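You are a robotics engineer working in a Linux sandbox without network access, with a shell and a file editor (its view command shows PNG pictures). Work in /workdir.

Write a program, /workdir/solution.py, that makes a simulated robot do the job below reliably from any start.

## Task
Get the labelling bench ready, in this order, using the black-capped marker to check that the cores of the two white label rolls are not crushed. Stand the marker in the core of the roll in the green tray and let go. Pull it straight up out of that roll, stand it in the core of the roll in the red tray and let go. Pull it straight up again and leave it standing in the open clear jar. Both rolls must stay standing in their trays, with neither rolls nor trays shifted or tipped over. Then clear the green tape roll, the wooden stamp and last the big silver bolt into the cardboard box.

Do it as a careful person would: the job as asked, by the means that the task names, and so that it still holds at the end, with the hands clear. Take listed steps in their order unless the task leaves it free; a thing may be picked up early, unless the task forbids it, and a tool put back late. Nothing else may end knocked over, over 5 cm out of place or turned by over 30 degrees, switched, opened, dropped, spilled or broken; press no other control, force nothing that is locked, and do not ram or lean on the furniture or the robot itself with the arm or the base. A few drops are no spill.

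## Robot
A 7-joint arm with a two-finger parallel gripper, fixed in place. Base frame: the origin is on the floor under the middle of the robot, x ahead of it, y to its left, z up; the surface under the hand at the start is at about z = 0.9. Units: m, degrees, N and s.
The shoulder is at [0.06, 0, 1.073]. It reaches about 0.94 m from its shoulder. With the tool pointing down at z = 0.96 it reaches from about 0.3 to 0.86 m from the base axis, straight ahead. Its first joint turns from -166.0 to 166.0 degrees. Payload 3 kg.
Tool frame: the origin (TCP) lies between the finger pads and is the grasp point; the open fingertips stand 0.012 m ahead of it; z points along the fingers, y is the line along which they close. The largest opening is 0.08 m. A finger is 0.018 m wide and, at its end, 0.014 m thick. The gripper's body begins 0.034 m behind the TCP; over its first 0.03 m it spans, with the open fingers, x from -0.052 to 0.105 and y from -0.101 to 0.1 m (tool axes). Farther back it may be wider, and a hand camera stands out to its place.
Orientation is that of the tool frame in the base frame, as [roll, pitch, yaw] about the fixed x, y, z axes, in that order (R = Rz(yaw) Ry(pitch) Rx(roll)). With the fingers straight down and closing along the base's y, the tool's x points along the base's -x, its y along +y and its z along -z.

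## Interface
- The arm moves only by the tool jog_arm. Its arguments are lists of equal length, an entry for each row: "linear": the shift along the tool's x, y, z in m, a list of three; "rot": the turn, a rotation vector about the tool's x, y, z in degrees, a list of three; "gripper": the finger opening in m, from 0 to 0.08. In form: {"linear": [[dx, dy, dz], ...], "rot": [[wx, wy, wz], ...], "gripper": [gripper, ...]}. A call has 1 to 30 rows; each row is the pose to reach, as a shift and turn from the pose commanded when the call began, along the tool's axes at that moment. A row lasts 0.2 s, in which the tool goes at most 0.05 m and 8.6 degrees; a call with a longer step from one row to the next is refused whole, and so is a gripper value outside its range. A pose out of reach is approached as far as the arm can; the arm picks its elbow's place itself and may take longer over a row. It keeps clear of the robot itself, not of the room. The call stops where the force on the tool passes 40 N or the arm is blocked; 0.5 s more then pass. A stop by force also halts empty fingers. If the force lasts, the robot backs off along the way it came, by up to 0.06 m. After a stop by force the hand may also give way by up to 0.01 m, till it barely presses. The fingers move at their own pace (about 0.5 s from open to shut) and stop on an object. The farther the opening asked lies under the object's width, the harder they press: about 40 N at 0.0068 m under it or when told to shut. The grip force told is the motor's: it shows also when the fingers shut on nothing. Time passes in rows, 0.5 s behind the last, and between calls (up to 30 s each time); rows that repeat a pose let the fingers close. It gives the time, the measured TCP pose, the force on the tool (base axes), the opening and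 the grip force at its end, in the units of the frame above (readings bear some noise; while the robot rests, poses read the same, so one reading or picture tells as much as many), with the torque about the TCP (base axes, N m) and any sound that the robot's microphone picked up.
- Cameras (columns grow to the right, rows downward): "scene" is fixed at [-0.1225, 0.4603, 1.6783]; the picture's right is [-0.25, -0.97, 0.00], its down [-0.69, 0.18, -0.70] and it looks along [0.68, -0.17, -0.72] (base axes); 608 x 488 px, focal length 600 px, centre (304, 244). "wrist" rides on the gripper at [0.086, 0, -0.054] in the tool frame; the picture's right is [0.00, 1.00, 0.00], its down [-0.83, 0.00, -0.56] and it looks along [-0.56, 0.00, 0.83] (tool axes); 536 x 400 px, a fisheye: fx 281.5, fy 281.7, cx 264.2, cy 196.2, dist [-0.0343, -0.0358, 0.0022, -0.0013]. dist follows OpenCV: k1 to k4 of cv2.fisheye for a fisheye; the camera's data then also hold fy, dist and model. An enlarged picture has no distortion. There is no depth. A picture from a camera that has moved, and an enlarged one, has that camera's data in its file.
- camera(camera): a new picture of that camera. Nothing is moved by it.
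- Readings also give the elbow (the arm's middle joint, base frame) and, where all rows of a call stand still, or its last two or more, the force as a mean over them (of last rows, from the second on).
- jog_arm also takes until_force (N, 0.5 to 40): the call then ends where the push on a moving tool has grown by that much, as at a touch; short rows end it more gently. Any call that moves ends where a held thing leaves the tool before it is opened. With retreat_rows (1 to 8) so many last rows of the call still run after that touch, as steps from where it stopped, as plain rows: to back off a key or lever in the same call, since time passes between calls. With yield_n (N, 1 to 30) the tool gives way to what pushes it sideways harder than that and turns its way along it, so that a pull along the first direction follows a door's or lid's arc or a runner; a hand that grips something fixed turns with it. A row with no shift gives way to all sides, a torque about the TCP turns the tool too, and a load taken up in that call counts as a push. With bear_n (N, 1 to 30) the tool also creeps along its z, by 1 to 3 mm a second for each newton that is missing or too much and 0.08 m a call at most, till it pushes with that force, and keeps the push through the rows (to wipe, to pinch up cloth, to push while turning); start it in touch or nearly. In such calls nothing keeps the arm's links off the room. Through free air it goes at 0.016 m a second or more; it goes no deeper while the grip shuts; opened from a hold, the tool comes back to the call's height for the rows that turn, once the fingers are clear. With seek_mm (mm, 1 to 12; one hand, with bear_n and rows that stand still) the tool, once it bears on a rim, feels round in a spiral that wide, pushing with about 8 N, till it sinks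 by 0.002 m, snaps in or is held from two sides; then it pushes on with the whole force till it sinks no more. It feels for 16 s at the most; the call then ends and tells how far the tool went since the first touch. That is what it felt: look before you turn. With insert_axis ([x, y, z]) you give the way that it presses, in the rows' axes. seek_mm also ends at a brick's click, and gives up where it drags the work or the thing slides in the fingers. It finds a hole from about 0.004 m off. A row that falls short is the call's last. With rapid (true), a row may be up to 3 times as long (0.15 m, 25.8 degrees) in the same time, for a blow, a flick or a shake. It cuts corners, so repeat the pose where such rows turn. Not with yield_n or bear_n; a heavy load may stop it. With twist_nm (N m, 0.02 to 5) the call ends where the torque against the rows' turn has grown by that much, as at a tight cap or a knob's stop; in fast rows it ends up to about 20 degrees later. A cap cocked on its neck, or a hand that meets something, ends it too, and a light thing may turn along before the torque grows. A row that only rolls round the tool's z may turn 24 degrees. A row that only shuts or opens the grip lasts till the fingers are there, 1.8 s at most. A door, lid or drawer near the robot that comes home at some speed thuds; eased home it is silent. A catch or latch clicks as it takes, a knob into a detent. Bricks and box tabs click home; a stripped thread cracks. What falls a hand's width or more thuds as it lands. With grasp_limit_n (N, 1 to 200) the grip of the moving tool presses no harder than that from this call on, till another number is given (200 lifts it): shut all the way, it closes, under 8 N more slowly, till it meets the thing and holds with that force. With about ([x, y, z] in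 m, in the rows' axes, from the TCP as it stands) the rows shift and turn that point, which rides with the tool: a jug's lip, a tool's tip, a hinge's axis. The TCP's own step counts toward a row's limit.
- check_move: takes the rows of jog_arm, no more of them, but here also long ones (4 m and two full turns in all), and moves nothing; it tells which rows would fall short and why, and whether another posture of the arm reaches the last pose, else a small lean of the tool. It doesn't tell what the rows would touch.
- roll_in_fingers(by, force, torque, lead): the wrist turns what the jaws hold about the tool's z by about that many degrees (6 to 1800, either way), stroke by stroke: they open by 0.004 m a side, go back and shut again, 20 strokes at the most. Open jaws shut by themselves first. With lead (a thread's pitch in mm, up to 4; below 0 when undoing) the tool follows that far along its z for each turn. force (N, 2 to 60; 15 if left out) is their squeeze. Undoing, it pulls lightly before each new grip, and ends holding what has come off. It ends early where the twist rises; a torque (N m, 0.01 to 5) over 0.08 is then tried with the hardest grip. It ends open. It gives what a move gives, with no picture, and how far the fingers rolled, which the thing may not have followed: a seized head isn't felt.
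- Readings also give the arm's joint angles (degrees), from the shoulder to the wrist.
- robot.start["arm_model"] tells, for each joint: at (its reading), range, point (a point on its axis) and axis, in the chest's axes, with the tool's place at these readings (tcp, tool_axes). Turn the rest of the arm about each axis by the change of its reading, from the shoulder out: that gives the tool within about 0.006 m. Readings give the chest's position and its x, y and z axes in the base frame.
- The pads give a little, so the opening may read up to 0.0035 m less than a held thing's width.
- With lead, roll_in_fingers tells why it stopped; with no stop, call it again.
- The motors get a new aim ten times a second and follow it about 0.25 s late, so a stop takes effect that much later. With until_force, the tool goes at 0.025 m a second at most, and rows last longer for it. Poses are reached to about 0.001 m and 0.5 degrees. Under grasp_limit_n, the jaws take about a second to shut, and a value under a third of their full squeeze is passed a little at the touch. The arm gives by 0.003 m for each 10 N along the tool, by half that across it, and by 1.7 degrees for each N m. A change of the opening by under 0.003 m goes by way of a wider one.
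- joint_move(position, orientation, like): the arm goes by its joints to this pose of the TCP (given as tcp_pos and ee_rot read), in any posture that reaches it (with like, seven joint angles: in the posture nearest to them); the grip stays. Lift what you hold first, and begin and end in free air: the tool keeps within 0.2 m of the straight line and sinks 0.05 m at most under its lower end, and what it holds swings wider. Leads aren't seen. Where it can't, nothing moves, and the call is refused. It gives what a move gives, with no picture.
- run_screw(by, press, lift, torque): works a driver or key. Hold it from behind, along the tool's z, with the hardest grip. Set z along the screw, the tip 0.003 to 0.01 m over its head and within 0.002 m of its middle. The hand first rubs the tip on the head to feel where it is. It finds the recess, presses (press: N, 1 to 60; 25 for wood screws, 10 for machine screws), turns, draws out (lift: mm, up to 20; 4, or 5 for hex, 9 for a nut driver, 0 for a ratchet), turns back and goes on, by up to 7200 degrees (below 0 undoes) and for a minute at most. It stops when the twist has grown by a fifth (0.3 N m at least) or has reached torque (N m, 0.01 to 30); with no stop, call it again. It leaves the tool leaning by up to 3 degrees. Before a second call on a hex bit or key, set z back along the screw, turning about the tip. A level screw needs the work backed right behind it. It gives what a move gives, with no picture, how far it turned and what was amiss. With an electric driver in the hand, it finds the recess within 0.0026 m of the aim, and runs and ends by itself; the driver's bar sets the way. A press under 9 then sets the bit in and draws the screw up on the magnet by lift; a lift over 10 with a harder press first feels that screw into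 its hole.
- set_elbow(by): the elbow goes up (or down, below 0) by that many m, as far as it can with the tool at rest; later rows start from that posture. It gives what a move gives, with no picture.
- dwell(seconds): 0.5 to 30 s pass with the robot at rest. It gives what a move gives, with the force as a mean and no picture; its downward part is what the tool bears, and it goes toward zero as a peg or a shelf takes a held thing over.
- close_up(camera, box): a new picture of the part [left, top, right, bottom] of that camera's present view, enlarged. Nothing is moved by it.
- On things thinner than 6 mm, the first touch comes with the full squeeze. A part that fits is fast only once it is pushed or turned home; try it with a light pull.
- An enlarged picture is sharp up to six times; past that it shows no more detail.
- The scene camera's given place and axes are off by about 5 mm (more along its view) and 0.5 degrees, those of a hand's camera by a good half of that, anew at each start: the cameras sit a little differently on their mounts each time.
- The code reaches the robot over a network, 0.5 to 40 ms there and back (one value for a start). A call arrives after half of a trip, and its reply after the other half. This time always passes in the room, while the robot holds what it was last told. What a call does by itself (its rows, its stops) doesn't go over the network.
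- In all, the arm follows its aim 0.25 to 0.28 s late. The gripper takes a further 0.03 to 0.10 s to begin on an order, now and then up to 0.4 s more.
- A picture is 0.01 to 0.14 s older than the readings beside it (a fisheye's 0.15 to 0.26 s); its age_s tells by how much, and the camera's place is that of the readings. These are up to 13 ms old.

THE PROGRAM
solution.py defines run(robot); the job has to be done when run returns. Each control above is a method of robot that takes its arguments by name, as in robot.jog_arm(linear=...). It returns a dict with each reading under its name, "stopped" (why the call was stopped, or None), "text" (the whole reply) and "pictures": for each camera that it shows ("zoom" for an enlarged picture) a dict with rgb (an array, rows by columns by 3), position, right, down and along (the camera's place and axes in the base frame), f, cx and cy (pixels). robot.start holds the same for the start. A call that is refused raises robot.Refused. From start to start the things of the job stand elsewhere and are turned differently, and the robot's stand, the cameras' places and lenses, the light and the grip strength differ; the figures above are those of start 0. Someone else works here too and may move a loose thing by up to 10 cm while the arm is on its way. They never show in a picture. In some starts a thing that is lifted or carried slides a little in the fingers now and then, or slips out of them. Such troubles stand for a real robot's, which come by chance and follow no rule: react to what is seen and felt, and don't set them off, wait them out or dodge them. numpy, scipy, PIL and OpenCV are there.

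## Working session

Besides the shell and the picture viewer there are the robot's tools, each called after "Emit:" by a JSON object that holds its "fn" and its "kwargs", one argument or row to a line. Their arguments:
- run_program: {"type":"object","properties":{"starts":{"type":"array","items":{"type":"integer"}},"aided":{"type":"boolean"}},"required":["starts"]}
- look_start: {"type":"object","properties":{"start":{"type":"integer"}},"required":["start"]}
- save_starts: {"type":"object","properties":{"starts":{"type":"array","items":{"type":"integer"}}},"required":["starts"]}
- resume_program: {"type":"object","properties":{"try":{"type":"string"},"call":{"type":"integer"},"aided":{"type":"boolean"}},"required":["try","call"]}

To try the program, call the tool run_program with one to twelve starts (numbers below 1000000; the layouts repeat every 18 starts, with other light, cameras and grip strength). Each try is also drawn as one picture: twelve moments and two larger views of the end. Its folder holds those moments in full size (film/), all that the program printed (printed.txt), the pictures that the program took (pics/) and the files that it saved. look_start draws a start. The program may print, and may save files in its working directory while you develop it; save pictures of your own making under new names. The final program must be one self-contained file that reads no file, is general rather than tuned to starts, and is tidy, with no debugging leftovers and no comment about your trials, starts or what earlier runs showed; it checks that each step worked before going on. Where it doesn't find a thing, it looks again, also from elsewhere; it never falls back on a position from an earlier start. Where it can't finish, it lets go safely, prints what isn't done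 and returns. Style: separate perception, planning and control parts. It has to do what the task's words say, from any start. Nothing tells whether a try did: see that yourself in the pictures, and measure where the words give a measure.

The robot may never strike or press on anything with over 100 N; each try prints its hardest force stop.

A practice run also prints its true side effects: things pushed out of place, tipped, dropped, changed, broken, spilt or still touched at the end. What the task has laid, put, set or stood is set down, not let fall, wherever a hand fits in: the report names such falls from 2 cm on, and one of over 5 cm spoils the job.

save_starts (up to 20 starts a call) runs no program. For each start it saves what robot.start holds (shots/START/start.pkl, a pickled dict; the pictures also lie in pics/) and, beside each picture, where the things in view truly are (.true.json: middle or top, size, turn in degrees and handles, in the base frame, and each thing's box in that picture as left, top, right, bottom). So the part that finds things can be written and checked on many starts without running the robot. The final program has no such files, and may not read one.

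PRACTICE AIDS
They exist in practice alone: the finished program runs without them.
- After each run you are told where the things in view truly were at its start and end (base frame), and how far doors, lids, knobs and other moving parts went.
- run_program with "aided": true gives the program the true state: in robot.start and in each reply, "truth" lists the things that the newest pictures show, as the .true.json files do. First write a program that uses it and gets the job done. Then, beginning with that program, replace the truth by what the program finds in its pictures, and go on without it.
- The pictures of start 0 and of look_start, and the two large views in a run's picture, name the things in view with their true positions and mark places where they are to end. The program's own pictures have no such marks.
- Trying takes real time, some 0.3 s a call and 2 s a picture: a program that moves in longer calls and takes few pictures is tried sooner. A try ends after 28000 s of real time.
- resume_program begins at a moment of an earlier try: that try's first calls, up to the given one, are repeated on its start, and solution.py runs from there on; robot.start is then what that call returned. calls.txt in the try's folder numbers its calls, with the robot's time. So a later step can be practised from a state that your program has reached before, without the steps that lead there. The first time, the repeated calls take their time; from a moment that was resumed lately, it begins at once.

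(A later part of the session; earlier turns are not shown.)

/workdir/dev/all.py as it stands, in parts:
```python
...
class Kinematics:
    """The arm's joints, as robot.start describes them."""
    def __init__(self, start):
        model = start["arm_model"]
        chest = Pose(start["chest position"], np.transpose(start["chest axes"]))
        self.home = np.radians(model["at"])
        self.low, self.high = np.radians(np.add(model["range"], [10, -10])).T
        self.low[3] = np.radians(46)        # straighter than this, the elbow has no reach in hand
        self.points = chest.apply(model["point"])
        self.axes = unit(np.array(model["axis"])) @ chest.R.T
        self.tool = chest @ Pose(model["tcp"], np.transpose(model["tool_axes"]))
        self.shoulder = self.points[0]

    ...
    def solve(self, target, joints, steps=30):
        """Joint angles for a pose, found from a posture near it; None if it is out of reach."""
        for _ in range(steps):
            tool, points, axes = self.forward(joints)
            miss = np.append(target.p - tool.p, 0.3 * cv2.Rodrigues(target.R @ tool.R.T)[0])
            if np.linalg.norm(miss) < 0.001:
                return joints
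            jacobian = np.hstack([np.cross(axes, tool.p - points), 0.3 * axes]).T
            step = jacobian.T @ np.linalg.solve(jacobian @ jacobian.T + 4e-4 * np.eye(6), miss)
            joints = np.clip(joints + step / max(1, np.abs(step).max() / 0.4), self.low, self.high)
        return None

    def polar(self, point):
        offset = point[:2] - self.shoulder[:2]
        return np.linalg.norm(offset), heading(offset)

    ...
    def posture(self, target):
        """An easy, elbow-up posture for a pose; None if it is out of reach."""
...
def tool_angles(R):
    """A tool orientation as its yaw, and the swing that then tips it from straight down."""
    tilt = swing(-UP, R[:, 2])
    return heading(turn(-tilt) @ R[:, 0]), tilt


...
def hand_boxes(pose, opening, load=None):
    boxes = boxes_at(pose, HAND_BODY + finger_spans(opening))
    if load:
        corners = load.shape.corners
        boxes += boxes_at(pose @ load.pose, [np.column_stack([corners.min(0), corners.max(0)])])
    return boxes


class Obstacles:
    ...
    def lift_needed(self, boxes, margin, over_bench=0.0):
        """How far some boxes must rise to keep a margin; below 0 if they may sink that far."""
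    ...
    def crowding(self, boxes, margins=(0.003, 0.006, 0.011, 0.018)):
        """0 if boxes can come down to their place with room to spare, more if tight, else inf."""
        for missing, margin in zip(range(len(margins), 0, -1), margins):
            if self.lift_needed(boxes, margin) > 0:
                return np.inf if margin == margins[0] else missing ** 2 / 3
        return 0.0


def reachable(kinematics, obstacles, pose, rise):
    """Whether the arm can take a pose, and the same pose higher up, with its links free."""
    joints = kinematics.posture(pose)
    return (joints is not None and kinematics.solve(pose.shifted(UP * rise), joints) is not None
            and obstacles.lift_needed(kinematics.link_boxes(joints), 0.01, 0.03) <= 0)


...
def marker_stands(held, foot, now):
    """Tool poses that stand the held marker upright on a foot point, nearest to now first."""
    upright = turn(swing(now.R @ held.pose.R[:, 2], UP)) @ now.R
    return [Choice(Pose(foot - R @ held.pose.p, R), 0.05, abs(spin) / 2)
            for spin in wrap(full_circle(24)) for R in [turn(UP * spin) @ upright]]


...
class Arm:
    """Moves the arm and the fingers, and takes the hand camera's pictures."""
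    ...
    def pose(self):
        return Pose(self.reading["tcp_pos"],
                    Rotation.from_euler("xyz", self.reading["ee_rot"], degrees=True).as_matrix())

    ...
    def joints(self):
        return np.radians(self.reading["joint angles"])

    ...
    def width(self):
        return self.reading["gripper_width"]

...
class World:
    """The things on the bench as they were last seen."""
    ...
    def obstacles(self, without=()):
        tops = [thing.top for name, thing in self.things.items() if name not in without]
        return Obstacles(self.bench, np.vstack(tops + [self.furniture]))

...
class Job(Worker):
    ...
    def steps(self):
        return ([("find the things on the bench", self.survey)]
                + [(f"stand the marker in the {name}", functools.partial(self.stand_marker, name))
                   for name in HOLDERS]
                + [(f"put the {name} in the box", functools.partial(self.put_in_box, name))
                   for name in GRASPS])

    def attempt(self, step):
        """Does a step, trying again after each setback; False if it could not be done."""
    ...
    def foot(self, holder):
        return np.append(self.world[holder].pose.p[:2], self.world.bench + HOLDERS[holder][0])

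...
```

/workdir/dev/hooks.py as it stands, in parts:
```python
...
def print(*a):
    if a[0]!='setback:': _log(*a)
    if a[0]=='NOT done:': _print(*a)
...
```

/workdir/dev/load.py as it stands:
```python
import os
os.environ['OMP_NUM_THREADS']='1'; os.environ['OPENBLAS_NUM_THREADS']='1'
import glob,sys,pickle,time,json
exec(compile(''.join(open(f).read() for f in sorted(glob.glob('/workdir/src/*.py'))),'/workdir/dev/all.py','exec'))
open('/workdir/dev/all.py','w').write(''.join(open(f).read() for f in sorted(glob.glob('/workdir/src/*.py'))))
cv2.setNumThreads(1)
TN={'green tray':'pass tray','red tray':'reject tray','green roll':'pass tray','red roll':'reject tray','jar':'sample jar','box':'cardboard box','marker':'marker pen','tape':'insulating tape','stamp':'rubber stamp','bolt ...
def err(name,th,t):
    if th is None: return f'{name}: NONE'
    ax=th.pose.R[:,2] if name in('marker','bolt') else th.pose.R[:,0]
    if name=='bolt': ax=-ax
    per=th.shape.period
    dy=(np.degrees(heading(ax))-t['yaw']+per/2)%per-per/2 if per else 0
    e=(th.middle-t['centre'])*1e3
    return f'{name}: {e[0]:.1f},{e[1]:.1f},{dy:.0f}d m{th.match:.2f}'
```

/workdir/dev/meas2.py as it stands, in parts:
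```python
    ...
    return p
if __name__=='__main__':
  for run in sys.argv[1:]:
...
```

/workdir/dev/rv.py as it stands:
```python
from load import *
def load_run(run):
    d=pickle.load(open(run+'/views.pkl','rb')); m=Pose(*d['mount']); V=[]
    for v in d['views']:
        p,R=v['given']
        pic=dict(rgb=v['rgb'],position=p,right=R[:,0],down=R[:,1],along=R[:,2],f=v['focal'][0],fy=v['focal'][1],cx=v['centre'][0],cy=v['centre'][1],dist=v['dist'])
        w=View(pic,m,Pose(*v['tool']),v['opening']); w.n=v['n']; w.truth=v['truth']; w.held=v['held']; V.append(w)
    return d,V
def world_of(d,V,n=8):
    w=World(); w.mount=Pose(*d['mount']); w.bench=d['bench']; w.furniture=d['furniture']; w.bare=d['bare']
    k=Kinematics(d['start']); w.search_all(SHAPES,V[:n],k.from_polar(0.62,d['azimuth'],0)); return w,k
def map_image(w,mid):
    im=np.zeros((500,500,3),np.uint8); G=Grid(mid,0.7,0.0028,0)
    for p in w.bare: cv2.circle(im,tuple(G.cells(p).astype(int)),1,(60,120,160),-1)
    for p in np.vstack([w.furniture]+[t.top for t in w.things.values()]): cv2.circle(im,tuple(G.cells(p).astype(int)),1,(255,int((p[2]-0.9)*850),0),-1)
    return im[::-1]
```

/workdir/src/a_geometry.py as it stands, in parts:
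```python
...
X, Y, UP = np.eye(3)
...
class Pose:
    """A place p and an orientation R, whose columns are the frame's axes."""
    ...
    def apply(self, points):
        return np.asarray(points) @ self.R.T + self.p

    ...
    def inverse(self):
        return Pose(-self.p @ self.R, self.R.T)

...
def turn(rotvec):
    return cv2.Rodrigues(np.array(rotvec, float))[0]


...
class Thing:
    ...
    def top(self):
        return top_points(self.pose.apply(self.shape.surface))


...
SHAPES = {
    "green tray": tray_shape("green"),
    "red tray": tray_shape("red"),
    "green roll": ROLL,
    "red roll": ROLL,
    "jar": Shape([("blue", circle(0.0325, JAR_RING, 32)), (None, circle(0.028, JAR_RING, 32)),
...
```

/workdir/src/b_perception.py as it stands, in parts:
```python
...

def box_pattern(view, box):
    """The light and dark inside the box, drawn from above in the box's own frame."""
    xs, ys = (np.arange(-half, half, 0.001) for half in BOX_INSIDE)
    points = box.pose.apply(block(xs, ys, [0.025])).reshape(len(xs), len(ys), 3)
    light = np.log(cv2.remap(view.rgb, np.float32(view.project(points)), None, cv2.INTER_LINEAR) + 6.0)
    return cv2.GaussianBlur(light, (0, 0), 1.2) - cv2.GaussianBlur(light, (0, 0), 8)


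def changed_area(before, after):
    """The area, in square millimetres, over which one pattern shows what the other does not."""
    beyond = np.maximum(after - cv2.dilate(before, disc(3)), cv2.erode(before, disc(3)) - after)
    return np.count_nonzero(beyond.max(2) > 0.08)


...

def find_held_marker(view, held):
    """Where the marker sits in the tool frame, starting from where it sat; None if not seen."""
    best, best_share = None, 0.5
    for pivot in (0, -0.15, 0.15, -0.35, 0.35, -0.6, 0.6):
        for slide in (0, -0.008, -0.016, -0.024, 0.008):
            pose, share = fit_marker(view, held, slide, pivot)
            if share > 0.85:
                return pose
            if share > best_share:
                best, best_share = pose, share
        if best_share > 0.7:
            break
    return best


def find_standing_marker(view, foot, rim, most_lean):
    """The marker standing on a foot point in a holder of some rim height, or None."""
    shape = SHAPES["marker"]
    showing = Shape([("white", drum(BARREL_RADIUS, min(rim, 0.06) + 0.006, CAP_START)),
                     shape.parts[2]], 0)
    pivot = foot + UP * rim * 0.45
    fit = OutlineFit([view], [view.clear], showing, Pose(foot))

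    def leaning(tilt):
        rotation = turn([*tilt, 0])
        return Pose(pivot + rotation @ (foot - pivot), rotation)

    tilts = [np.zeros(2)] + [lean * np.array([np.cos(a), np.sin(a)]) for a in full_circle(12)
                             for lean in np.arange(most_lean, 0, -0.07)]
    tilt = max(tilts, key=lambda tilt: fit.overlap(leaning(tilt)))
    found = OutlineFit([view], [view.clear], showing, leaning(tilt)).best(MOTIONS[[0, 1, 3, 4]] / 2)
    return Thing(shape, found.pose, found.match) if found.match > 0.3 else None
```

```bash
cd /workdir/dev && ls ../shots/0 ../shots/0/pics; cat > sim.py <<'E'
"""Planning-only simulation: perception is replaced by the truth."""
from rv import *
import load, traceback
np.set_printoptions(suppress=True,precision=3)
G=load.__dict__
def truth_of(start):
    T={}
    for f in glob.glob(f'/workdir/shots/{start}/pics/*.true.json'):
        j=json.load(open(f)); j=j if isinstance(j,list) else j['things']
        for t in j: T[t['name']]=t
    for r in sorted(glob.glob(f'/workdir/runs/*_start{start}/views.pkl'))[-1:]:
        for k,t in pickle.load(open(r,'rb'))['views'][4]['truth'].items(): T.setdefault(k,t)
    return T
def thing_of(n,t):
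    sh=SHAPES[n]; yaw=np.radians(t['yaw']); return Thing(sh,Pose([*t['centre'][:2],0.9],turn(UP*yaw))@sh.rest)
def frame(T): return Pose([*T['pass tray']['centre'][:2],0],turn(UP*np.radians(T['pass tray']['yaw'])))
def furniture(start,T):
    runs=sorted(glob.glob(f'/workdir/runs/*_start{start}/views.pkl'))
    src=start if runs else 0
    d=pickle.load(open(sorted(glob.glob(f'/workdir/runs/*_start{src}/views.pkl'))[-1],'rb'))
    M=frame(T)@frame(truth_of(src)).inverse()
    return M.apply(d['furniture']),M.apply(d['bare'])
class Fake:
    class Refused(Exception): pass
    def __init__(s,start):
        s.start=pickle.load(open(f'/workdir/shots/{start}/start.pkl','rb')); s.k=Kinematics(s.start)
        s.k.low,s.k.high=np.radians(s.start['arm_model']['range']).T
        s.q=np.radians(s.start['joint angles']); s.pose=Pose(s.start['tcp_pos'],Rotation.from_euler('xyz',s.start['ee_rot'],degrees=True).as_matrix()); s.w=0.08; s.n=0; s.grip=0; s.rows=0
    def read(s,stopped=None):
        return {'tcp_pos':s.pose.p,'ee_rot':Rotation.from_matrix(s.pose.R).as_euler('xyz',degrees=True),'joint angles':np.degrees(s.q),'gripper_width':s.w,'stopped':stopped}
    def jog_arm(s,linear,rot,gripper,**o):
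        s.n+=1; base=s.pose
        for l,r in zip(linear,rot):
            p=base@Pose(l,turn(np.radians(r))); q=s.k.solve(p,s.q); s.rows+=1
            if q is None: return s.read('out of reach')
            s.q,s.pose=q,p
        s.w=max(gripper[-1],s.grip) if gripper[-1]==0 else gripper[-1]
        return s.read()
class V0:
    def __init__(s): s.tool=Pose()
    def unhidden(s,*a): return None
def simulate(start,seed=0,verbose=False,change=None):
    T=truth_of(start); R=Fake(start); log=[]
    things={n:thing_of(n,T[TN[n]]) for n in SHAPES}
    fur,bare=furniture(start,T)
    rng=np.random.default_rng(seed)
    if seed:
        tree=cKDTree(bare[:,:2])
        for n in ('marker','tape','stamp','bolt','jar','box'):
            if rng.random()<(0.5 if n in('jar','box') else 0): continue
            for _ in range(50):
                a=rng.uniform(0,7); mv=Pose(rng.uniform(.03,.1)*np.array([np.cos(a),np.sin(a),0])); m=things[n].middle*[1,1,0]; Rr=turn(UP*rng.uniform(-.4,.4))
                th=Thing(things[n].shape,mv@Pose(m-Rr@m,Rr)@things[n].pose)
                oth=cKDTree(np.vstack([t.top for k,t in things.items() if k!=n]+[fur])[:,:2])
                if oth.query(th.top[:,:2])[0].min()>0.02 and tree.query(th.top[:,:2])[0].max()<0.012 and 0.36<R.k.polar(th.middle)[0]<0.85 and np.linalg.norm((th.middle-things['box'].middle)[:2])>(0.06 if n!='box' else -1): things[n]=th; break
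    if change: change(things,fur,bare)
    class J(Job):
        def work_azimuth(s,scene): return np.mean([s.kinematics.polar(things[n].middle)[1] for n in('red tray','box')])
        def recalibrate(s,v): pass
        def map_furniture(s,v): s.world.furniture,s.world.bare=fur,bare
        def look(s): return V0()
        def close_on(s,n,w):
            R.grip=w; super().close_on(n,w); log.append(f'{n} l{np.degrees(np.arcsin(s.arm.pose.R[2,0])):.0f}')
        def let_go(s,o):
            n=s.held_name; super().let_go(o); things[n]=s.world[n]
        def carry_over_box(s,n):
            c=super().carry_over_box(n); log.append(f'-> l{np.degrees(np.arcsin(c.pose.R[2,0])):.0f} f{c.fall*1e3:.0f} c{c.cost-300*c.fall:.1f}'); return c
    def search(s,name,views,near,reach,fallen=False):
        if name not in s.things: s.things[name]=things[name]
        return s.things[name]
    World.search=search; Arm.look=lambda s,m:V0(); G['View']=lambda *a:None
    G['find_held_marker']=lambda v,h:h; G['box_pattern']=lambda *a:0; G['changed_area']=lambda *a:1e4
    G['find_standing_marker']=lambda v,foot,*a:Thing(SHAPES['marker'],Pose(foot))
    G['print']=lambda *a:log.append('!!'+str(a[1])) if a[0]!='done:' else None
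    G['TRIES']=2
    t=time.time(); job=J(R); steps=job.steps()
    while steps and job.attempt(steps[0][1]): steps.pop(0)
    print(start,seed,'OK  ' if not steps else 'FAIL',f'{time.time()-t:.0f}s r{R.k.polar(things["box"].middle)[0]:.2f}',' '.join(log),flush=True)
    return job
if __name__=='__main__':
    for a in sys.argv[1:]:
        st,_,seed=a.partition(':')
        try: simulate(int(st),int(seed or 0))
        except Exception: print(a,traceback.format_exc()[-600:])
E
(python3 sim.py 0 1 2 3 4 5 6 7 8 > /tmp/a.txt &  python3 sim.py 9 10 11 12 13 14 15 16 17 > /tmp/b.txt; wait); cat /tmp/a.txt /tmp/b.txt | cut -c1-260
```

```text
../shots/0:
pics
start.pkl

../shots/0/pics:
000_scene.json
000_scene.png
000_scene.true.json
000_wrist.json
000_wrist.png
000_wrist.true.json
0 0 OK   11s r0.59 marker l26 marker l-0 marker l0 tape l0 -> l0 f38 c0.9 stamp l-0 -> l0 f1 c0.2 bolt l10 -> l0 f37 c0.3
1 0 OK   9s r0.54 marker l32 marker l0 marker l0 tape l-10 -> l0 f32 c1.3 stamp l-10 -> l-10 f0 c0.3 bolt l10 -> l0 f37 c0.3
2 0 FAIL 97s r0.84 marker l0 marker l38 marker l0 marker l0 tape l0 -> l-19 f38 c1.6 stamp l-10 -> l-19 f3 c11.4 bolt l-10 !!there is no free way into the box for the bolt !!there is no free way into the box for the bolt
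3 0 FAIL 34s r0.82 marker l32 marker l0 marker l0 tape l0 -> l-19 f38 c1.7 stamp l-19 !!there is no free way into the box for the stamp !!there is no free way into the box for the stamp
4 0 FAIL 4s r0.54 marker l26 marker l0 marker l0 !!there is no free way to the jar !!there is no free way to the jar
5 0 OK   11s r0.58 marker l38 marker l-0 marker l0 tape l0 -> l-10 f37 c1.3 stamp l-10 -> l-10 f0 c1.0 bolt l19 -> l0 f32 c0.7
6 0 FAIL 11s r0.81 marker l38 marker l0 marker l-0 tape l0 -> l-19 f38 c1.7 stamp l-10 -> l-10 f0 c9.0 !!there is no free way to take hold of the bolt !!there is no free way to take hold of the bolt
7 0 FAIL 29s r0.80 marker l38 marker l-0 marker l0 !!there is no free way to take hold of the tape !!there is no free way to take hold of the tape
8 0 FAIL 40s r0.63 marker l0 marker l38 marker l0 marker l-0 !!there is no free way to the jar !!there is no free way to the jar
9 0 OK   44s r0.81 marker l38 marker l0 marker l-0 tape l0 -> l-10 f37 c1.3 stamp l0 -> l-10 f0 c11.6 bolt l-0 -> l-19 f45 c10.1
10 0 FAIL 18s r0.68 marker l-0 marker l38 marker l0 marker l0 tape l0 -> l0 f38 c0.9 stamp l19 -> l19 f15 c2.2 !!there is no free way to take hold of the bolt !!there is no free way to take hold of the bolt
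11 0 FAIL 41s r0.76 marker l38 marker l0 marker l-0 !!there is no free way to the jar !!there is no free way to the jar
12 0 OK   9s r0.67 marker l38 marker l0 marker l0 tape l0 -> l0 f38 c0.9 stamp l-10 -> l-10 f1 c0.4 bolt l10 -> l0 f37 c0.3
13 0 FAIL 10s r0.75 marker l38 marker l0 marker l0 tape l0 -> l0 f38 c0.9 !!there is no free way to take hold of the stamp !!there is no free way to take hold of the stamp
14 0 OK   28s r0.82 marker l38 marker l0 marker l-0 tape l0 -> l-10 f37 c1.3 stamp l-10 -> l-19 f3 c11.4 bolt l-10 -> l10 f42 c4.0
15 0 OK   8s r0.55 marker l38 marker l0 marker l0 tape l0 -> l0 f38 c0.9 stamp l0 -> l0 f0 c0.4 bolt l-19 -> l0 f32 c0.7
16 0 FAIL 3s r0.54 marker l0 !!there is no free place for the marker !!there is no free way to the green roll
17 0 FAIL 3s r0.73 marker l-0 !!there is no free place for the marker !!there is no free way to the green roll
```

```bash
cd /workdir/dev && cat > dbg1.py <<'E'
from sim import *
import sim
for st in (4,8,11):
    j=simulate(st); w=j.world; k=j.kinematics; ob=w.obstacles()
    print('now',j.arm.pose.p,np.degrees(j.arm.joints),'jar r',k.polar(w['jar'].middle))
    st_=marker_stands(j.held,j.foot('jar')+UP*0.11,j.arm.pose)
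    g=st_[0].pose; print(g.p,k.posture(g),k.solve(g,j.arm.joints), ob.lift_needed(hand_boxes(g,0.018,j.held),0.02,0.025))
    print([ (round(ob.crowding(hand_boxes(s.pose,0.05)),1),int(reachable(k,ob,s.pose,0.12))) for s in marker_stands(j.held,j.foot('jar'),j.arm.pose)])
    print('furn near jar',[(r,round(w.furniture[np.linalg.norm((w.furniture-w['jar'].middle)[:,:2],axis=1)<r][:,2].max(initial=0),2)) for r in (.05,.08,.11,.14,.2)])
E
python3 dbg1.py 2>&1 | cut -c1-330
```

```text
4 0 FAIL 3s r0.54 marker l26 marker l0 marker l0 !!there is no free way to the jar !!there is no free way to the jar
now [0.134 0.714 1.109] [ 92.543  32.458 -12.506  67.402   6.757  80.821  -9.148] jar r (np.float64(0.7508943001514927), np.float64(1.5866447600186602))
[0.048 0.751 1.126] None None -0.010000000000000245
[(0.0, 0), (0.0, 0), (0.0, 0), (0.0, 0), (0.3, 0), (1.3, 0), (1.3, 0), (1.3, 0), (0.0, 0), (0.0, 0), (0.0, 0), (0.3, 0), (0.3, 0), (0.3, 0), (0.0, 0), (0.0, 0), (0.3, 0), (1.3, 0), (1.3, 0), (1.3, 0), (0.0, 0), (0.0, 0), (0.0, 0), (0.0, 0)]
furn near jar [(0.05, np.float64(0.0)), (0.08, np.float64(0.0)), (0.11, np.float64(1.04)), (0.14, np.float64(1.04)), (0.2, np.float64(1.2))]
8 0 FAIL 38s r0.63 marker l0 marker l38 marker l0 marker l-0 !!there is no free way to the jar !!there is no free way to the jar
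now [0.382 0.537 1.109] [118.435  30.511 -73.303  95.371  29.946  76.938 -19.777] jar r (np.float64(0.43604121656559025), np.float64(1.012741546068327))
[0.291 0.37  1.126] [ 1.013 -0.379 -0.     2.325 -0.     1.195 -0.034] [ 2.688  1.073 -2.101  2.245  0.861  1.62  -0.759] -0.010000000000000134
[(0.0, 1), (0.0, 1), (0.0, 1), (0.0, 1), (0.0, 1), (0.0, 1), (0.0, 1), (0.0, 1), (0.0, 1), (0.0, 1), (0.0, 1), (0.0, 1), (0.0, 1), (0.0, 1), (0.0, 0), (0.0, 0), (0.0, 0), (0.0, 1), (0.0, 1), (0.0, 1), (0.0, 1), (0.0, 1), (0.0, 1), (0.0, 1)]
furn near jar [(0.05, np.float64(0.0)), (0.08, np.float64(0.0)), (0.11, np.float64(0.0)), (0.14, np.float64(0.0)), (0.2, np.float64(0.0))]
11 0 FAIL 31s r0.76 marker l38 marker l0 marker l-0 !!there is no free way to the jar !!there is no free way to the jar
now [0.453 0.467 1.109] [111.794  24.35  -72.237  99.742  24.118  73.853 -10.932] jar r (np.float64(0.42259297201917595), np.float64(0.892692375704241))
[0.325 0.329 1.126] [ 0.893 -0.422  0.     2.364 -0.     1.2    0.107] [ 2.688  0.981 -2.145  2.296  0.772  1.54  -0.558] -0.010000000000000245
[(0.0, 1), (0.0, 1), (0.0, 1), (0.0, 1), (0.0, 1), (0.0, 1), (0.0, 1), (0.0, 1), (0.0, 1), (0.0, 1), (0.0, 1), (0.0, 1), (0.0, 1), (0.0, 1), (0.0, 0), (0.0, 0), (0.0, 0), (0.0, 0), (0.0, 1), (0.0, 1), (0.0, 1), (0.0, 1), (0.0, 1), (0.0, 1)]
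furn near jar [(0.05, np.float64(0.0)), (0.08, np.float64(0.0)), (0.11, np.float64(0.0)), (0.14, np.float64(0.0)), (0.2, np.float64(0.0))]
```

```bash
cd /workdir && grep -h 'holding\|let go' runs/009_start[1256]/log.txt runs/009_start7/log.txt | sed 's/.*\(holding\|let go\) \([a-z]*\) p\(\[[^]]*\]\) \(yaw[^q]*\)q\(\[[^]]*\]\).*/\2 \4 \5/' | tr -s ' ' | paste - - - | cut -c1-200; cd dev; python3 - <<'E'
from rv import *
d,V=load_run('../runs/009_start7'); w,k=world_of(d,V)
for v in V[-8:]: print(v.n,v.tool.p.round(3),np.degrees(tool_angles(v.tool.R)[0]).round(),k.polar(v.tool.p))
print(w['jar'].middle, k.polar(w['jar'].middle))
E
```

```text
marker yaw144 lean32 [-37 11 17 128 11 72 10]	marker yaw177 lean-57 [ -14 -2 2 136 143 14 -148]	marker yaw165 lean-0 [-29 4 16 121 -2 54 3]
marker yaw165 lean0 [-20 2 21 124 0 54 16]	marker yaw-180 lean0 [-18 2 20 124 -1 54 2]	marker yaw-136 lean0 [-11 -2 22 128 1 54 -34]
tape yaw-30 lean-10 [ -53 35 23 93 -14 66 -176]	tape yaw90 lean0 [-42 8 -4 126 1 46 43]	stamp yaw150 lean-10 [-33 42 4 75 -4 53 3]
stamp yaw-180 lean-10 [-50 1 3 137 12 36 -57]	bolt yaw166 lean10 [-32 40 15 82 -11 69 -2]	bolt yaw30 lean0 [-35 9 -9 125 2 46 104]
marker yaw-44 lean-0 [ 76 18 -30 123 13 42 -98]	marker yaw136 lean0 [ 80 2 -34 143 2 36 89]	marker yaw136 lean38 [ 84 15 -56 133 54 67 37]
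marker yaw-179 lean-50 [ 69 14 -26 120 -73 29 107]	marker yaw-135 lean0 [ 52 22 -12 97 5 62 -7]	marker yaw-135 lean0 [61 23 -8 95 4 63 6]
marker yaw-120 lean-0 [58 23 -4 95 2 62 -8]	marker yaw-105 lean0 [ 60 20 2 99 -1 61 -13]	tape yaw-0 lean-0 [ 30 9 -9 132 2 39 -160]
tape yaw166 lean-19 [ 31 58 -31 56 20 55 22]	stamp yaw-179 lean-10 [ 50 20 -28 115 8 38 18]	stamp yaw166 lean-19 [ 29 54 -28 59 17 54 21]
marker yaw-168 lean32 [ 5 13 -14 124 -8 73 -17]	marker yaw-168 lean-57 [ 91 -40 -94 144 24 -24 -63]	marker yaw165 lean-0 [ 35 15 -46 112 13 57 -1]
marker yaw165 lean0 [ 44 14 -41 112 11 58 13]	marker yaw180 lean-0 [ 41 13 -37 113 9 57 0]	marker yaw-180 lean0 [ 45 -23 -30 148 -15 54 26]
tape yaw60 lean0 [ 32 44 -58 103 44 59 77]	tape yaw-150 lean-0 [ 10 19 -48 119 18 50 -79]	stamp yaw-151 lean-10 [-24 53 -29 60 35 71 -83]
stamp yaw-31 lean-10 [ -17 24 -19 102 7 66 -188]	bolt yaw-85 lean10 [ 22 0 -25 145 -17 34 -85]	bolt yaw60 lean0 [ -3 10 -33 126 8 46 79]
marker yaw120 lean38 [ 64 0 -50 145 45 57 42]	marker yaw-149 lean-51 [-86 -16 117 140 -27 -21 37]	marker yaw-135 lean-0 [-11 22 53 108 -20 60 5]
marker yaw-135 lean0 [ -1 23 56 107 -21 61 19]	marker yaw-135 lean0 [ -1 22 56 108 -21 61 19]	marker yaw-105 lean0 [ 0 22 64 112 -22 61 -2]
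tape yaw-0 lean-0 [ -3 3 39 141 -3 36 -141]	tape yaw135 lean-19 [ 13 51 3 59 -21 62 68]	stamp yaw-119 lean-10 [ 8 54 28 60 -18 62 -30]
stamp yaw-121 lean-10 [ -8 52 29 60 -16 66 -44]	marker yaw37 lean32 [ 21 6 5 138 -125 -7 -65]	marker yaw-123 lean-57 [ 115 43 -80 124 123 43 -101]
marker yaw-135 lean0 [ 98 54 -79 93 54 80 -33]	marker yaw-135 lean1 [109 56 -79 90 55 81 -20]	marker yaw-120 lean-0 [108 53 -77 91 52 79 -34]
marker yaw-120 lean-0 [ 152 44 -101 131 48 68 -35]		
179 [0.279 0.473 1.137] -105.0 (np.float64(0.5210952605272859), np.float64(1.1372664416781422))
181 [0.279 0.473 1.137] -105.0 (np.float64(0.5210952605272859), np.float64(1.1372664416781422))
183 [0.279 0.473 1.137] -105.0 (np.float64(0.5210952605272859), np.float64(1.1372664416781422))
186 [0.278 0.472 1.137] -105.0 (np.float64(0.5197962382934297), np.float64(1.1371695810307378))
188 [0.278 0.472 1.137] -105.0 (np.float64(0.5197962382934297), np.float64(1.1371695810307378))
190 [0.278 0.472 1.137] -105.0 (np.float64(0.5197962382934297), np.float64(1.1371695810307378))
193 [0.279 0.472 1.136] -105.0 (np.float64(0.5205377697573923), np.float64(1.1359234900636501))
195 [0.279 0.472 1.136] -105.0 (np.float64(0.5205377697573923), np.float64(1.1359234900636501))
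[0.24872791 0.47722791 0.94267302] (np.float64(0.5132725388471109), np.float64(1.1942668179832778))
```

```bash
cd /workdir; ls; wc -l src/*.py dev/*.py; cat build.sh; cat src/a_geometry.py
```

```text
build.sh
dev
pics
runs
shots
solution.py
src
start0
   283 src/a_geometry.py
   486 src/b_perception.py
   369 src/c_planning.py
    91 src/d_control.py
   597 src/e_job.py
  1826 dev/all.py
    30 dev/base.py
    12 dev/c2.py
    83 dev/cal.py
    42 dev/collect.py
    30 dev/colstat.py
    12 dev/crop.py
     9 dev/dbg1.py
    77 dev/hooks.py
    15 dev/load.py
    26 dev/meas.py
    19 dev/meas2.py
    26 dev/meas3.py
    12 dev/mont.py
    16 dev/rv.py
    84 dev/sim.py
    23 dev/t1.py
    17 dev/t2.py
    15 dev/t3.py
    13 dev/t4.py
    11 dev/t5.py
  4224 total
#!/bin/bash
cd /workdir
if [ "$1" = final ]; then cat src/*.py > solution.py; else cat src/*.py dev/hooks.py > solution.py; fi
python3 -c "import ast;ast.parse(open('solution.py').read())"
"""Gets the labelling bench ready.

The marker is stood in the roll in the green tray, then in the roll in the red tray, then in the
jar; after that the tape, the stamp and the bolt go into the cardboard box.

The parts, in order: geometry, shapes, perception, planning, control, the job. Lengths are in
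metres, and angles are in radians unless they are named as degrees.
"""
import contextlib
import functools
import heapq
import itertools
from dataclasses import dataclass, replace

import cv2
import numpy as np
from scipy.ndimage import map_coordinates
from scipy.optimize import least_squares, minimize
from scipy.spatial import ConvexHull, cKDTree
from scipy.spatial.transform import Rotation

# ==================================================================================================
# Geometry
# ==================================================================================================

X, Y, UP = np.eye(3)
NOMINAL_BENCH = 0.9


class Setback(Exception):
    """A step did not work out as planned; it may be tried again after a new look."""


class Pose:
    """A place p and an orientation R, whose columns are the frame's axes."""

    def __init__(self, p=(0, 0, 0), R=np.eye(3)):
        self.p, self.R = np.array(p, float), np.array(R, float)

    def __matmul__(self, other):
        return Pose(self.apply(other.p), self.R @ other.R)

    def apply(self, points):
        return np.asarray(points) @ self.R.T + self.p

    def local(self, points):
        return (np.asarray(points) - self.p) @ self.R

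    def inverse(self):
        return Pose(-self.p @ self.R, self.R.T)

    def shifted(self, by):
        return Pose(self.p + by, self.R)

    def at_height(self, z):
        return Pose([self.p[0], self.p[1], z], self.R)


def turn(rotvec):
    return cv2.Rodrigues(np.array(rotvec, float))[0]


def rotvec(R):
    return Rotation.from_matrix(R).as_rotvec()


def unit(v):
    return v / (np.linalg.norm(v, axis=-1, keepdims=True) + 1e-12)


def wrap(angle):
    return (angle + np.pi) % (2 * np.pi) - np.pi


def heading(v):
    return np.arctan2(v[1], v[0])


def swing(a, b):
    """The rotation vector of the shortest turn from direction a to direction b."""
    axis = np.cross(a, b)
    return unit(axis) * np.arctan2(np.linalg.norm(axis), a @ b)


def angle_between(A, B):
    return np.arccos(np.clip((np.trace(A.T @ B) - 1) / 2, -1, 1))


def full_circle(count):
    return np.arange(count) * 2 * np.pi / count


def tool_down(yaw, lean=0.0):
    """Fingers down with the camera's side toward yaw; a lean above 0 raises the camera."""
    return turn(UP * yaw) @ np.diag([1.0, -1.0, -1.0]) @ turn(Y * lean)


def circle(radius, z, count=20):
    angles = full_circle(count)
    return np.column_stack([radius * np.cos(angles), radius * np.sin(angles), np.full(count, z)])


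def drum(radius, low, high):
    return np.vstack([circle(radius, low), circle(radius, high)])


def ball(radius, z):
    return np.vstack([circle(radius * np.cos(a), z + radius * np.sin(a), 12)
                      for a in np.radians([-75, -45, -15, 15, 45, 75])])


def block(xs, ys, zs):
    return np.array(list(itertools.product(xs, ys, zs)), float)


def surface_points(corners, spacing=0.002):
    """Points spread over the surface of the convex hull of some corners."""
    points = []
    for a, b, c in corners[ConvexHull(corners, qhull_options="QJ").simplices]:
        n = int(max(np.linalg.norm(b - a), np.linalg.norm(c - a)) / spacing) + 1
        i, j = np.triu_indices(n + 1)
        points.append(a + np.outer(i / n, b - a) + np.outer((n - j) / n, c - a))
    points = np.vstack(points)
    return points[np.unique(np.round(points / spacing), axis=0, return_index=True)[1]]


def top_points(points, cell=0.004):
    """Of all the points over each cell of the bench, the highest."""
    points = points[np.argsort(-points[:, 2])]
    cells = np.round(points[:, :2] / cell) @ [1, 1e5]
    return points[np.unique(cells, return_index=True)[1]]


# ==================================================================================================
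# Shapes of the things and of the hand
# ==================================================================================================

@dataclass(eq=False)
class Shape:
    """Convex parts, each with the colour that it shows (None: any), drawn in this order."""
    parts: list
    level: float                    # height over the bench at which views from above agree best
    period: int = 360               # degrees of yaw after which it looks the same; 0 if round
    rest: Pose = Pose()             # how it rests on the bench
    least_match: float = 0.5
    solid: list = None              # the parts that the hand must avoid, if other than those seen
    on_wood: bool = False           # told from look-alikes by having bare bench round it

    def corners(self):
        return np.vstack(self.solid or [corners for _, corners in self.parts])

    def surface(self):
        return np.vstack([surface_points(c) for c in self.solid or [c for _, c in self.parts]])

    def colours(self):
        return list(dict.fromkeys(colour for colour, _ in self.parts if colour))


@dataclass
class Thing:
    shape: Shape
    pose: Pose
    match: float = 1.0

    @property
    def parts(self):
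        return [(colour, self.pose.apply(corners)) for colour, corners in self.shape.parts]

    @property
    def middle(self):
        corners = self.shape.corners
        return self.pose.apply((corners.min(0) + corners.max(0)) / 2)

    def top(self):
        return top_points(self.pose.apply(self.shape.surface))


def displacement(before, after):
    """The level motion, with the least turn, that takes a thing from one sighting to another."""
    period, spin = np.radians(before.shape.period), heading((after.pose.R @ before.pose.R.T)[:, 0])
    rotation = turn(UP * ((spin + period / 2) % period - period / 2 if period else 0))
    return Pose((after.middle - rotation @ before.middle) * [1, 1, 0], rotation)


def same_place(before, after, tolerance=0.012):
    return (before.shape is after.shape and np.linalg.norm(before.middle - after.middle) < tolerance
            and angle_between(displacement(before, after).R, np.eye(3)) < 0.17)


def resting(parts, degrees):
    """The pose of some parts that are turned by a rotation vector and then set on the origin."""
    rotation = turn(np.radians(degrees))
    corners = np.vstack([corners for _, corners in parts]) @ rotation.T
    middle = (corners.min(0) + corners.max(0)) / 2
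    return Pose([-middle[0], -middle[1], -corners[:, 2].min()], rotation)


def box_sides():
    """The four walls and the four flaps of the cardboard box."""
    sides = []
    for out, half, quarter_turns in ((0.064, 0.0465, 0), (0.0465, 0.064, 1),
                                     (0.064, 0.0465, 2), (0.0465, 0.064, 3)):
        wall = block([out - 0.003, out], [-half, half], [0, 0.05])
        flap = block([out - 0.003, out], [0.002 - half, half - 0.002], [0.05, BOX_TOP])
        flap[flap[:, 2] > 0.06, 0] += 0.0115
        sides += [side @ turn(UP * quarter_turns * np.pi / 2).T for side in (wall, flap)]
    return sides


def tray_shape(colour):
    tray = block([-0.0525, 0.0525], [-0.0375, 0.0375], [0, 0.028])
    return Shape([(colour, tray), (None, drum(0.033, 0, ROLL_TOP))], 0.02, 180, solid=[tray])


# The marker's and the bolt's z runs along them, the marker's from its tail to its cap.
MARKER_LENGTH, TAIL_END, CAP_START = 0.135, 0.008, 0.0865
BARREL_RADIUS, CAP_RADIUS, CAP_END_RADIUS = 0.0083, 0.0086, 0.0068
ROLL_RADIUS, CORE_EDGE, ROLL_TOP, TRAY_FLOOR = 0.030, 0.0135, 0.062, 0.004
JAR_RING, JAR_TOP, JAR_FLOOR = 0.0665, 0.083, 0.003
BOX_INSIDE, BOX_FLOOR, BOX_TOP = np.array([0.061, 0.0435]), 0.003, 0.088
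KNOB_HEIGHT, KNOB_RADIUS = 0.062, 0.016

MARKER_PARTS = [("dark", drum(BARREL_RADIUS, 0, TAIL_END)),
                ("white", drum(BARREL_RADIUS, TAIL_END, CAP_START)),
                ("dark", np.vstack([drum(CAP_RADIUS, CAP_START, MARKER_LENGTH - 0.007),
                                    circle(CAP_END_RADIUS, MARKER_LENGTH)]))]
# The bolt's ends mirror the bench, so only a strip along its top is sure to look grey.
BOLT_PARTS = [(None, drum(0.006, 0, 0.058)),
              ("grey", block([-0.003], [-0.0048, 0.0048], [0, 0.058]))]
STAMP_PARTS = [("warm", block([-0.031, 0.031], [-0.014, 0.014], [0, 0.018])),
               ("warm", np.vstack([circle(0.0065, 0.018), circle(0.0065, 0.028), circle(0.011, 0.05)])),
               ("warm", ball(KNOB_RADIUS, KNOB_HEIGHT))]
TAPE_PARTS = [("green", drum(0.031, 0, 0.019)), ("not green", circle(0.017, 0.019))]
ROLL = Shape([("cream", circle(ROLL_RADIUS, ROLL_TOP)), ("not cream", circle(CORE_EDGE, ROLL_TOP))],
             ROLL_TOP, 0, solid=[drum(ROLL_RADIUS, 0, ROLL_TOP)])

SHAPES = {
    "green tray": tray_shape("green"),
    "red tray": tray_shape("red"),
    "green roll": ROLL,
    "red roll": ROLL,
    "jar": Shape([("blue", circle(0.0325, JAR_RING, 32)), (None, circle(0.028, JAR_RING, 32)),
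                  ("not blue", circle(0.025, JAR_RING))],
                 JAR_RING, 0, least_match=0.3, solid=[drum(0.038, 0, JAR_TOP)]),
    "box": Shape([("brown", corners) for corners in
                  box_sides() + [block([-0.064, 0.064], [-0.0465, 0.0465], [0, BOX_FLOOR])]],
                 0.05, 180, solid=box_sides()),
    "marker": Shape(MARKER_PARTS, 0.009, rest=resting(MARKER_PARTS, Y * 90), least_match=0.4),
    "tape": Shape(TAPE_PARTS, 0.017, 0),
    "stamp": Shape(STAMP_PARTS, 0.02, 180, least_match=0.45),
    "bolt": Shape(BOLT_PARTS, 0.009, 180, resting(BOLT_PARTS, Y * 90), least_match=0.45,
                  solid=[drum(0.008, 0, 0.058)], on_wood=True),
}
# Other ways in which things come to rest after a fall.
FALLEN = {
    "stamp": [Shape(STAMP_PARTS, 0.018, rest=resting(STAMP_PARTS, degrees), least_match=0.45)
              for degrees in (X * 88, Y * 108)],
    "tape": [Shape(TAPE_PARTS[:1], 0.035, 180, resting(TAPE_PARTS, Y * 90))],
}

OPEN, FINGERTIP, FINGER_HALF_WIDTH = 0.08, 0.012, 0.009
CAMERA_PLACE = np.array([0.086, 0.0, -0.055])
HAND_BODY = [((-0.021, 0.021), (-0.102, 0.102), (-0.070, -0.034)),      # palm
             ((-0.031, 0.031), (-0.102, 0.102), (-0.115, -0.070)),      # housing
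             ((-0.045, 0.045), (-0.102, 0.102), (-0.160, -0.105)),      # flange and handle
             ((-0.048, 0.048), (-0.048, 0.048), (-0.290, -0.160)),      # last link
             ((-0.052, -0.021), (-0.018, 0.018), (-0.078, -0.034)),     # block opposite the camera
             ((0.075, 0.108), (-0.014, 0.014), (-0.078, -0.040)),       # camera
             ((0.031, 0.080), (-0.008, 0.008), (-0.095, -0.060))]       # camera's stalk


def finger_spans(opening):
    """Both fingers as boxes in the tool frame: (x span, y span, z span) each."""
    sections = ((FINGER_HALF_WIDTH, 0.016, (0.0, FINGERTIP)), (0.010, 0.021, (-0.014, 0.0)),
                (0.011, 0.026, (-0.034, -0.014)))
    return [((-half, half), sorted([side * opening / 2, side * (opening / 2 + thickness)]), zs)
            for half, thickness, zs in sections for side in (-1, 1)]
```

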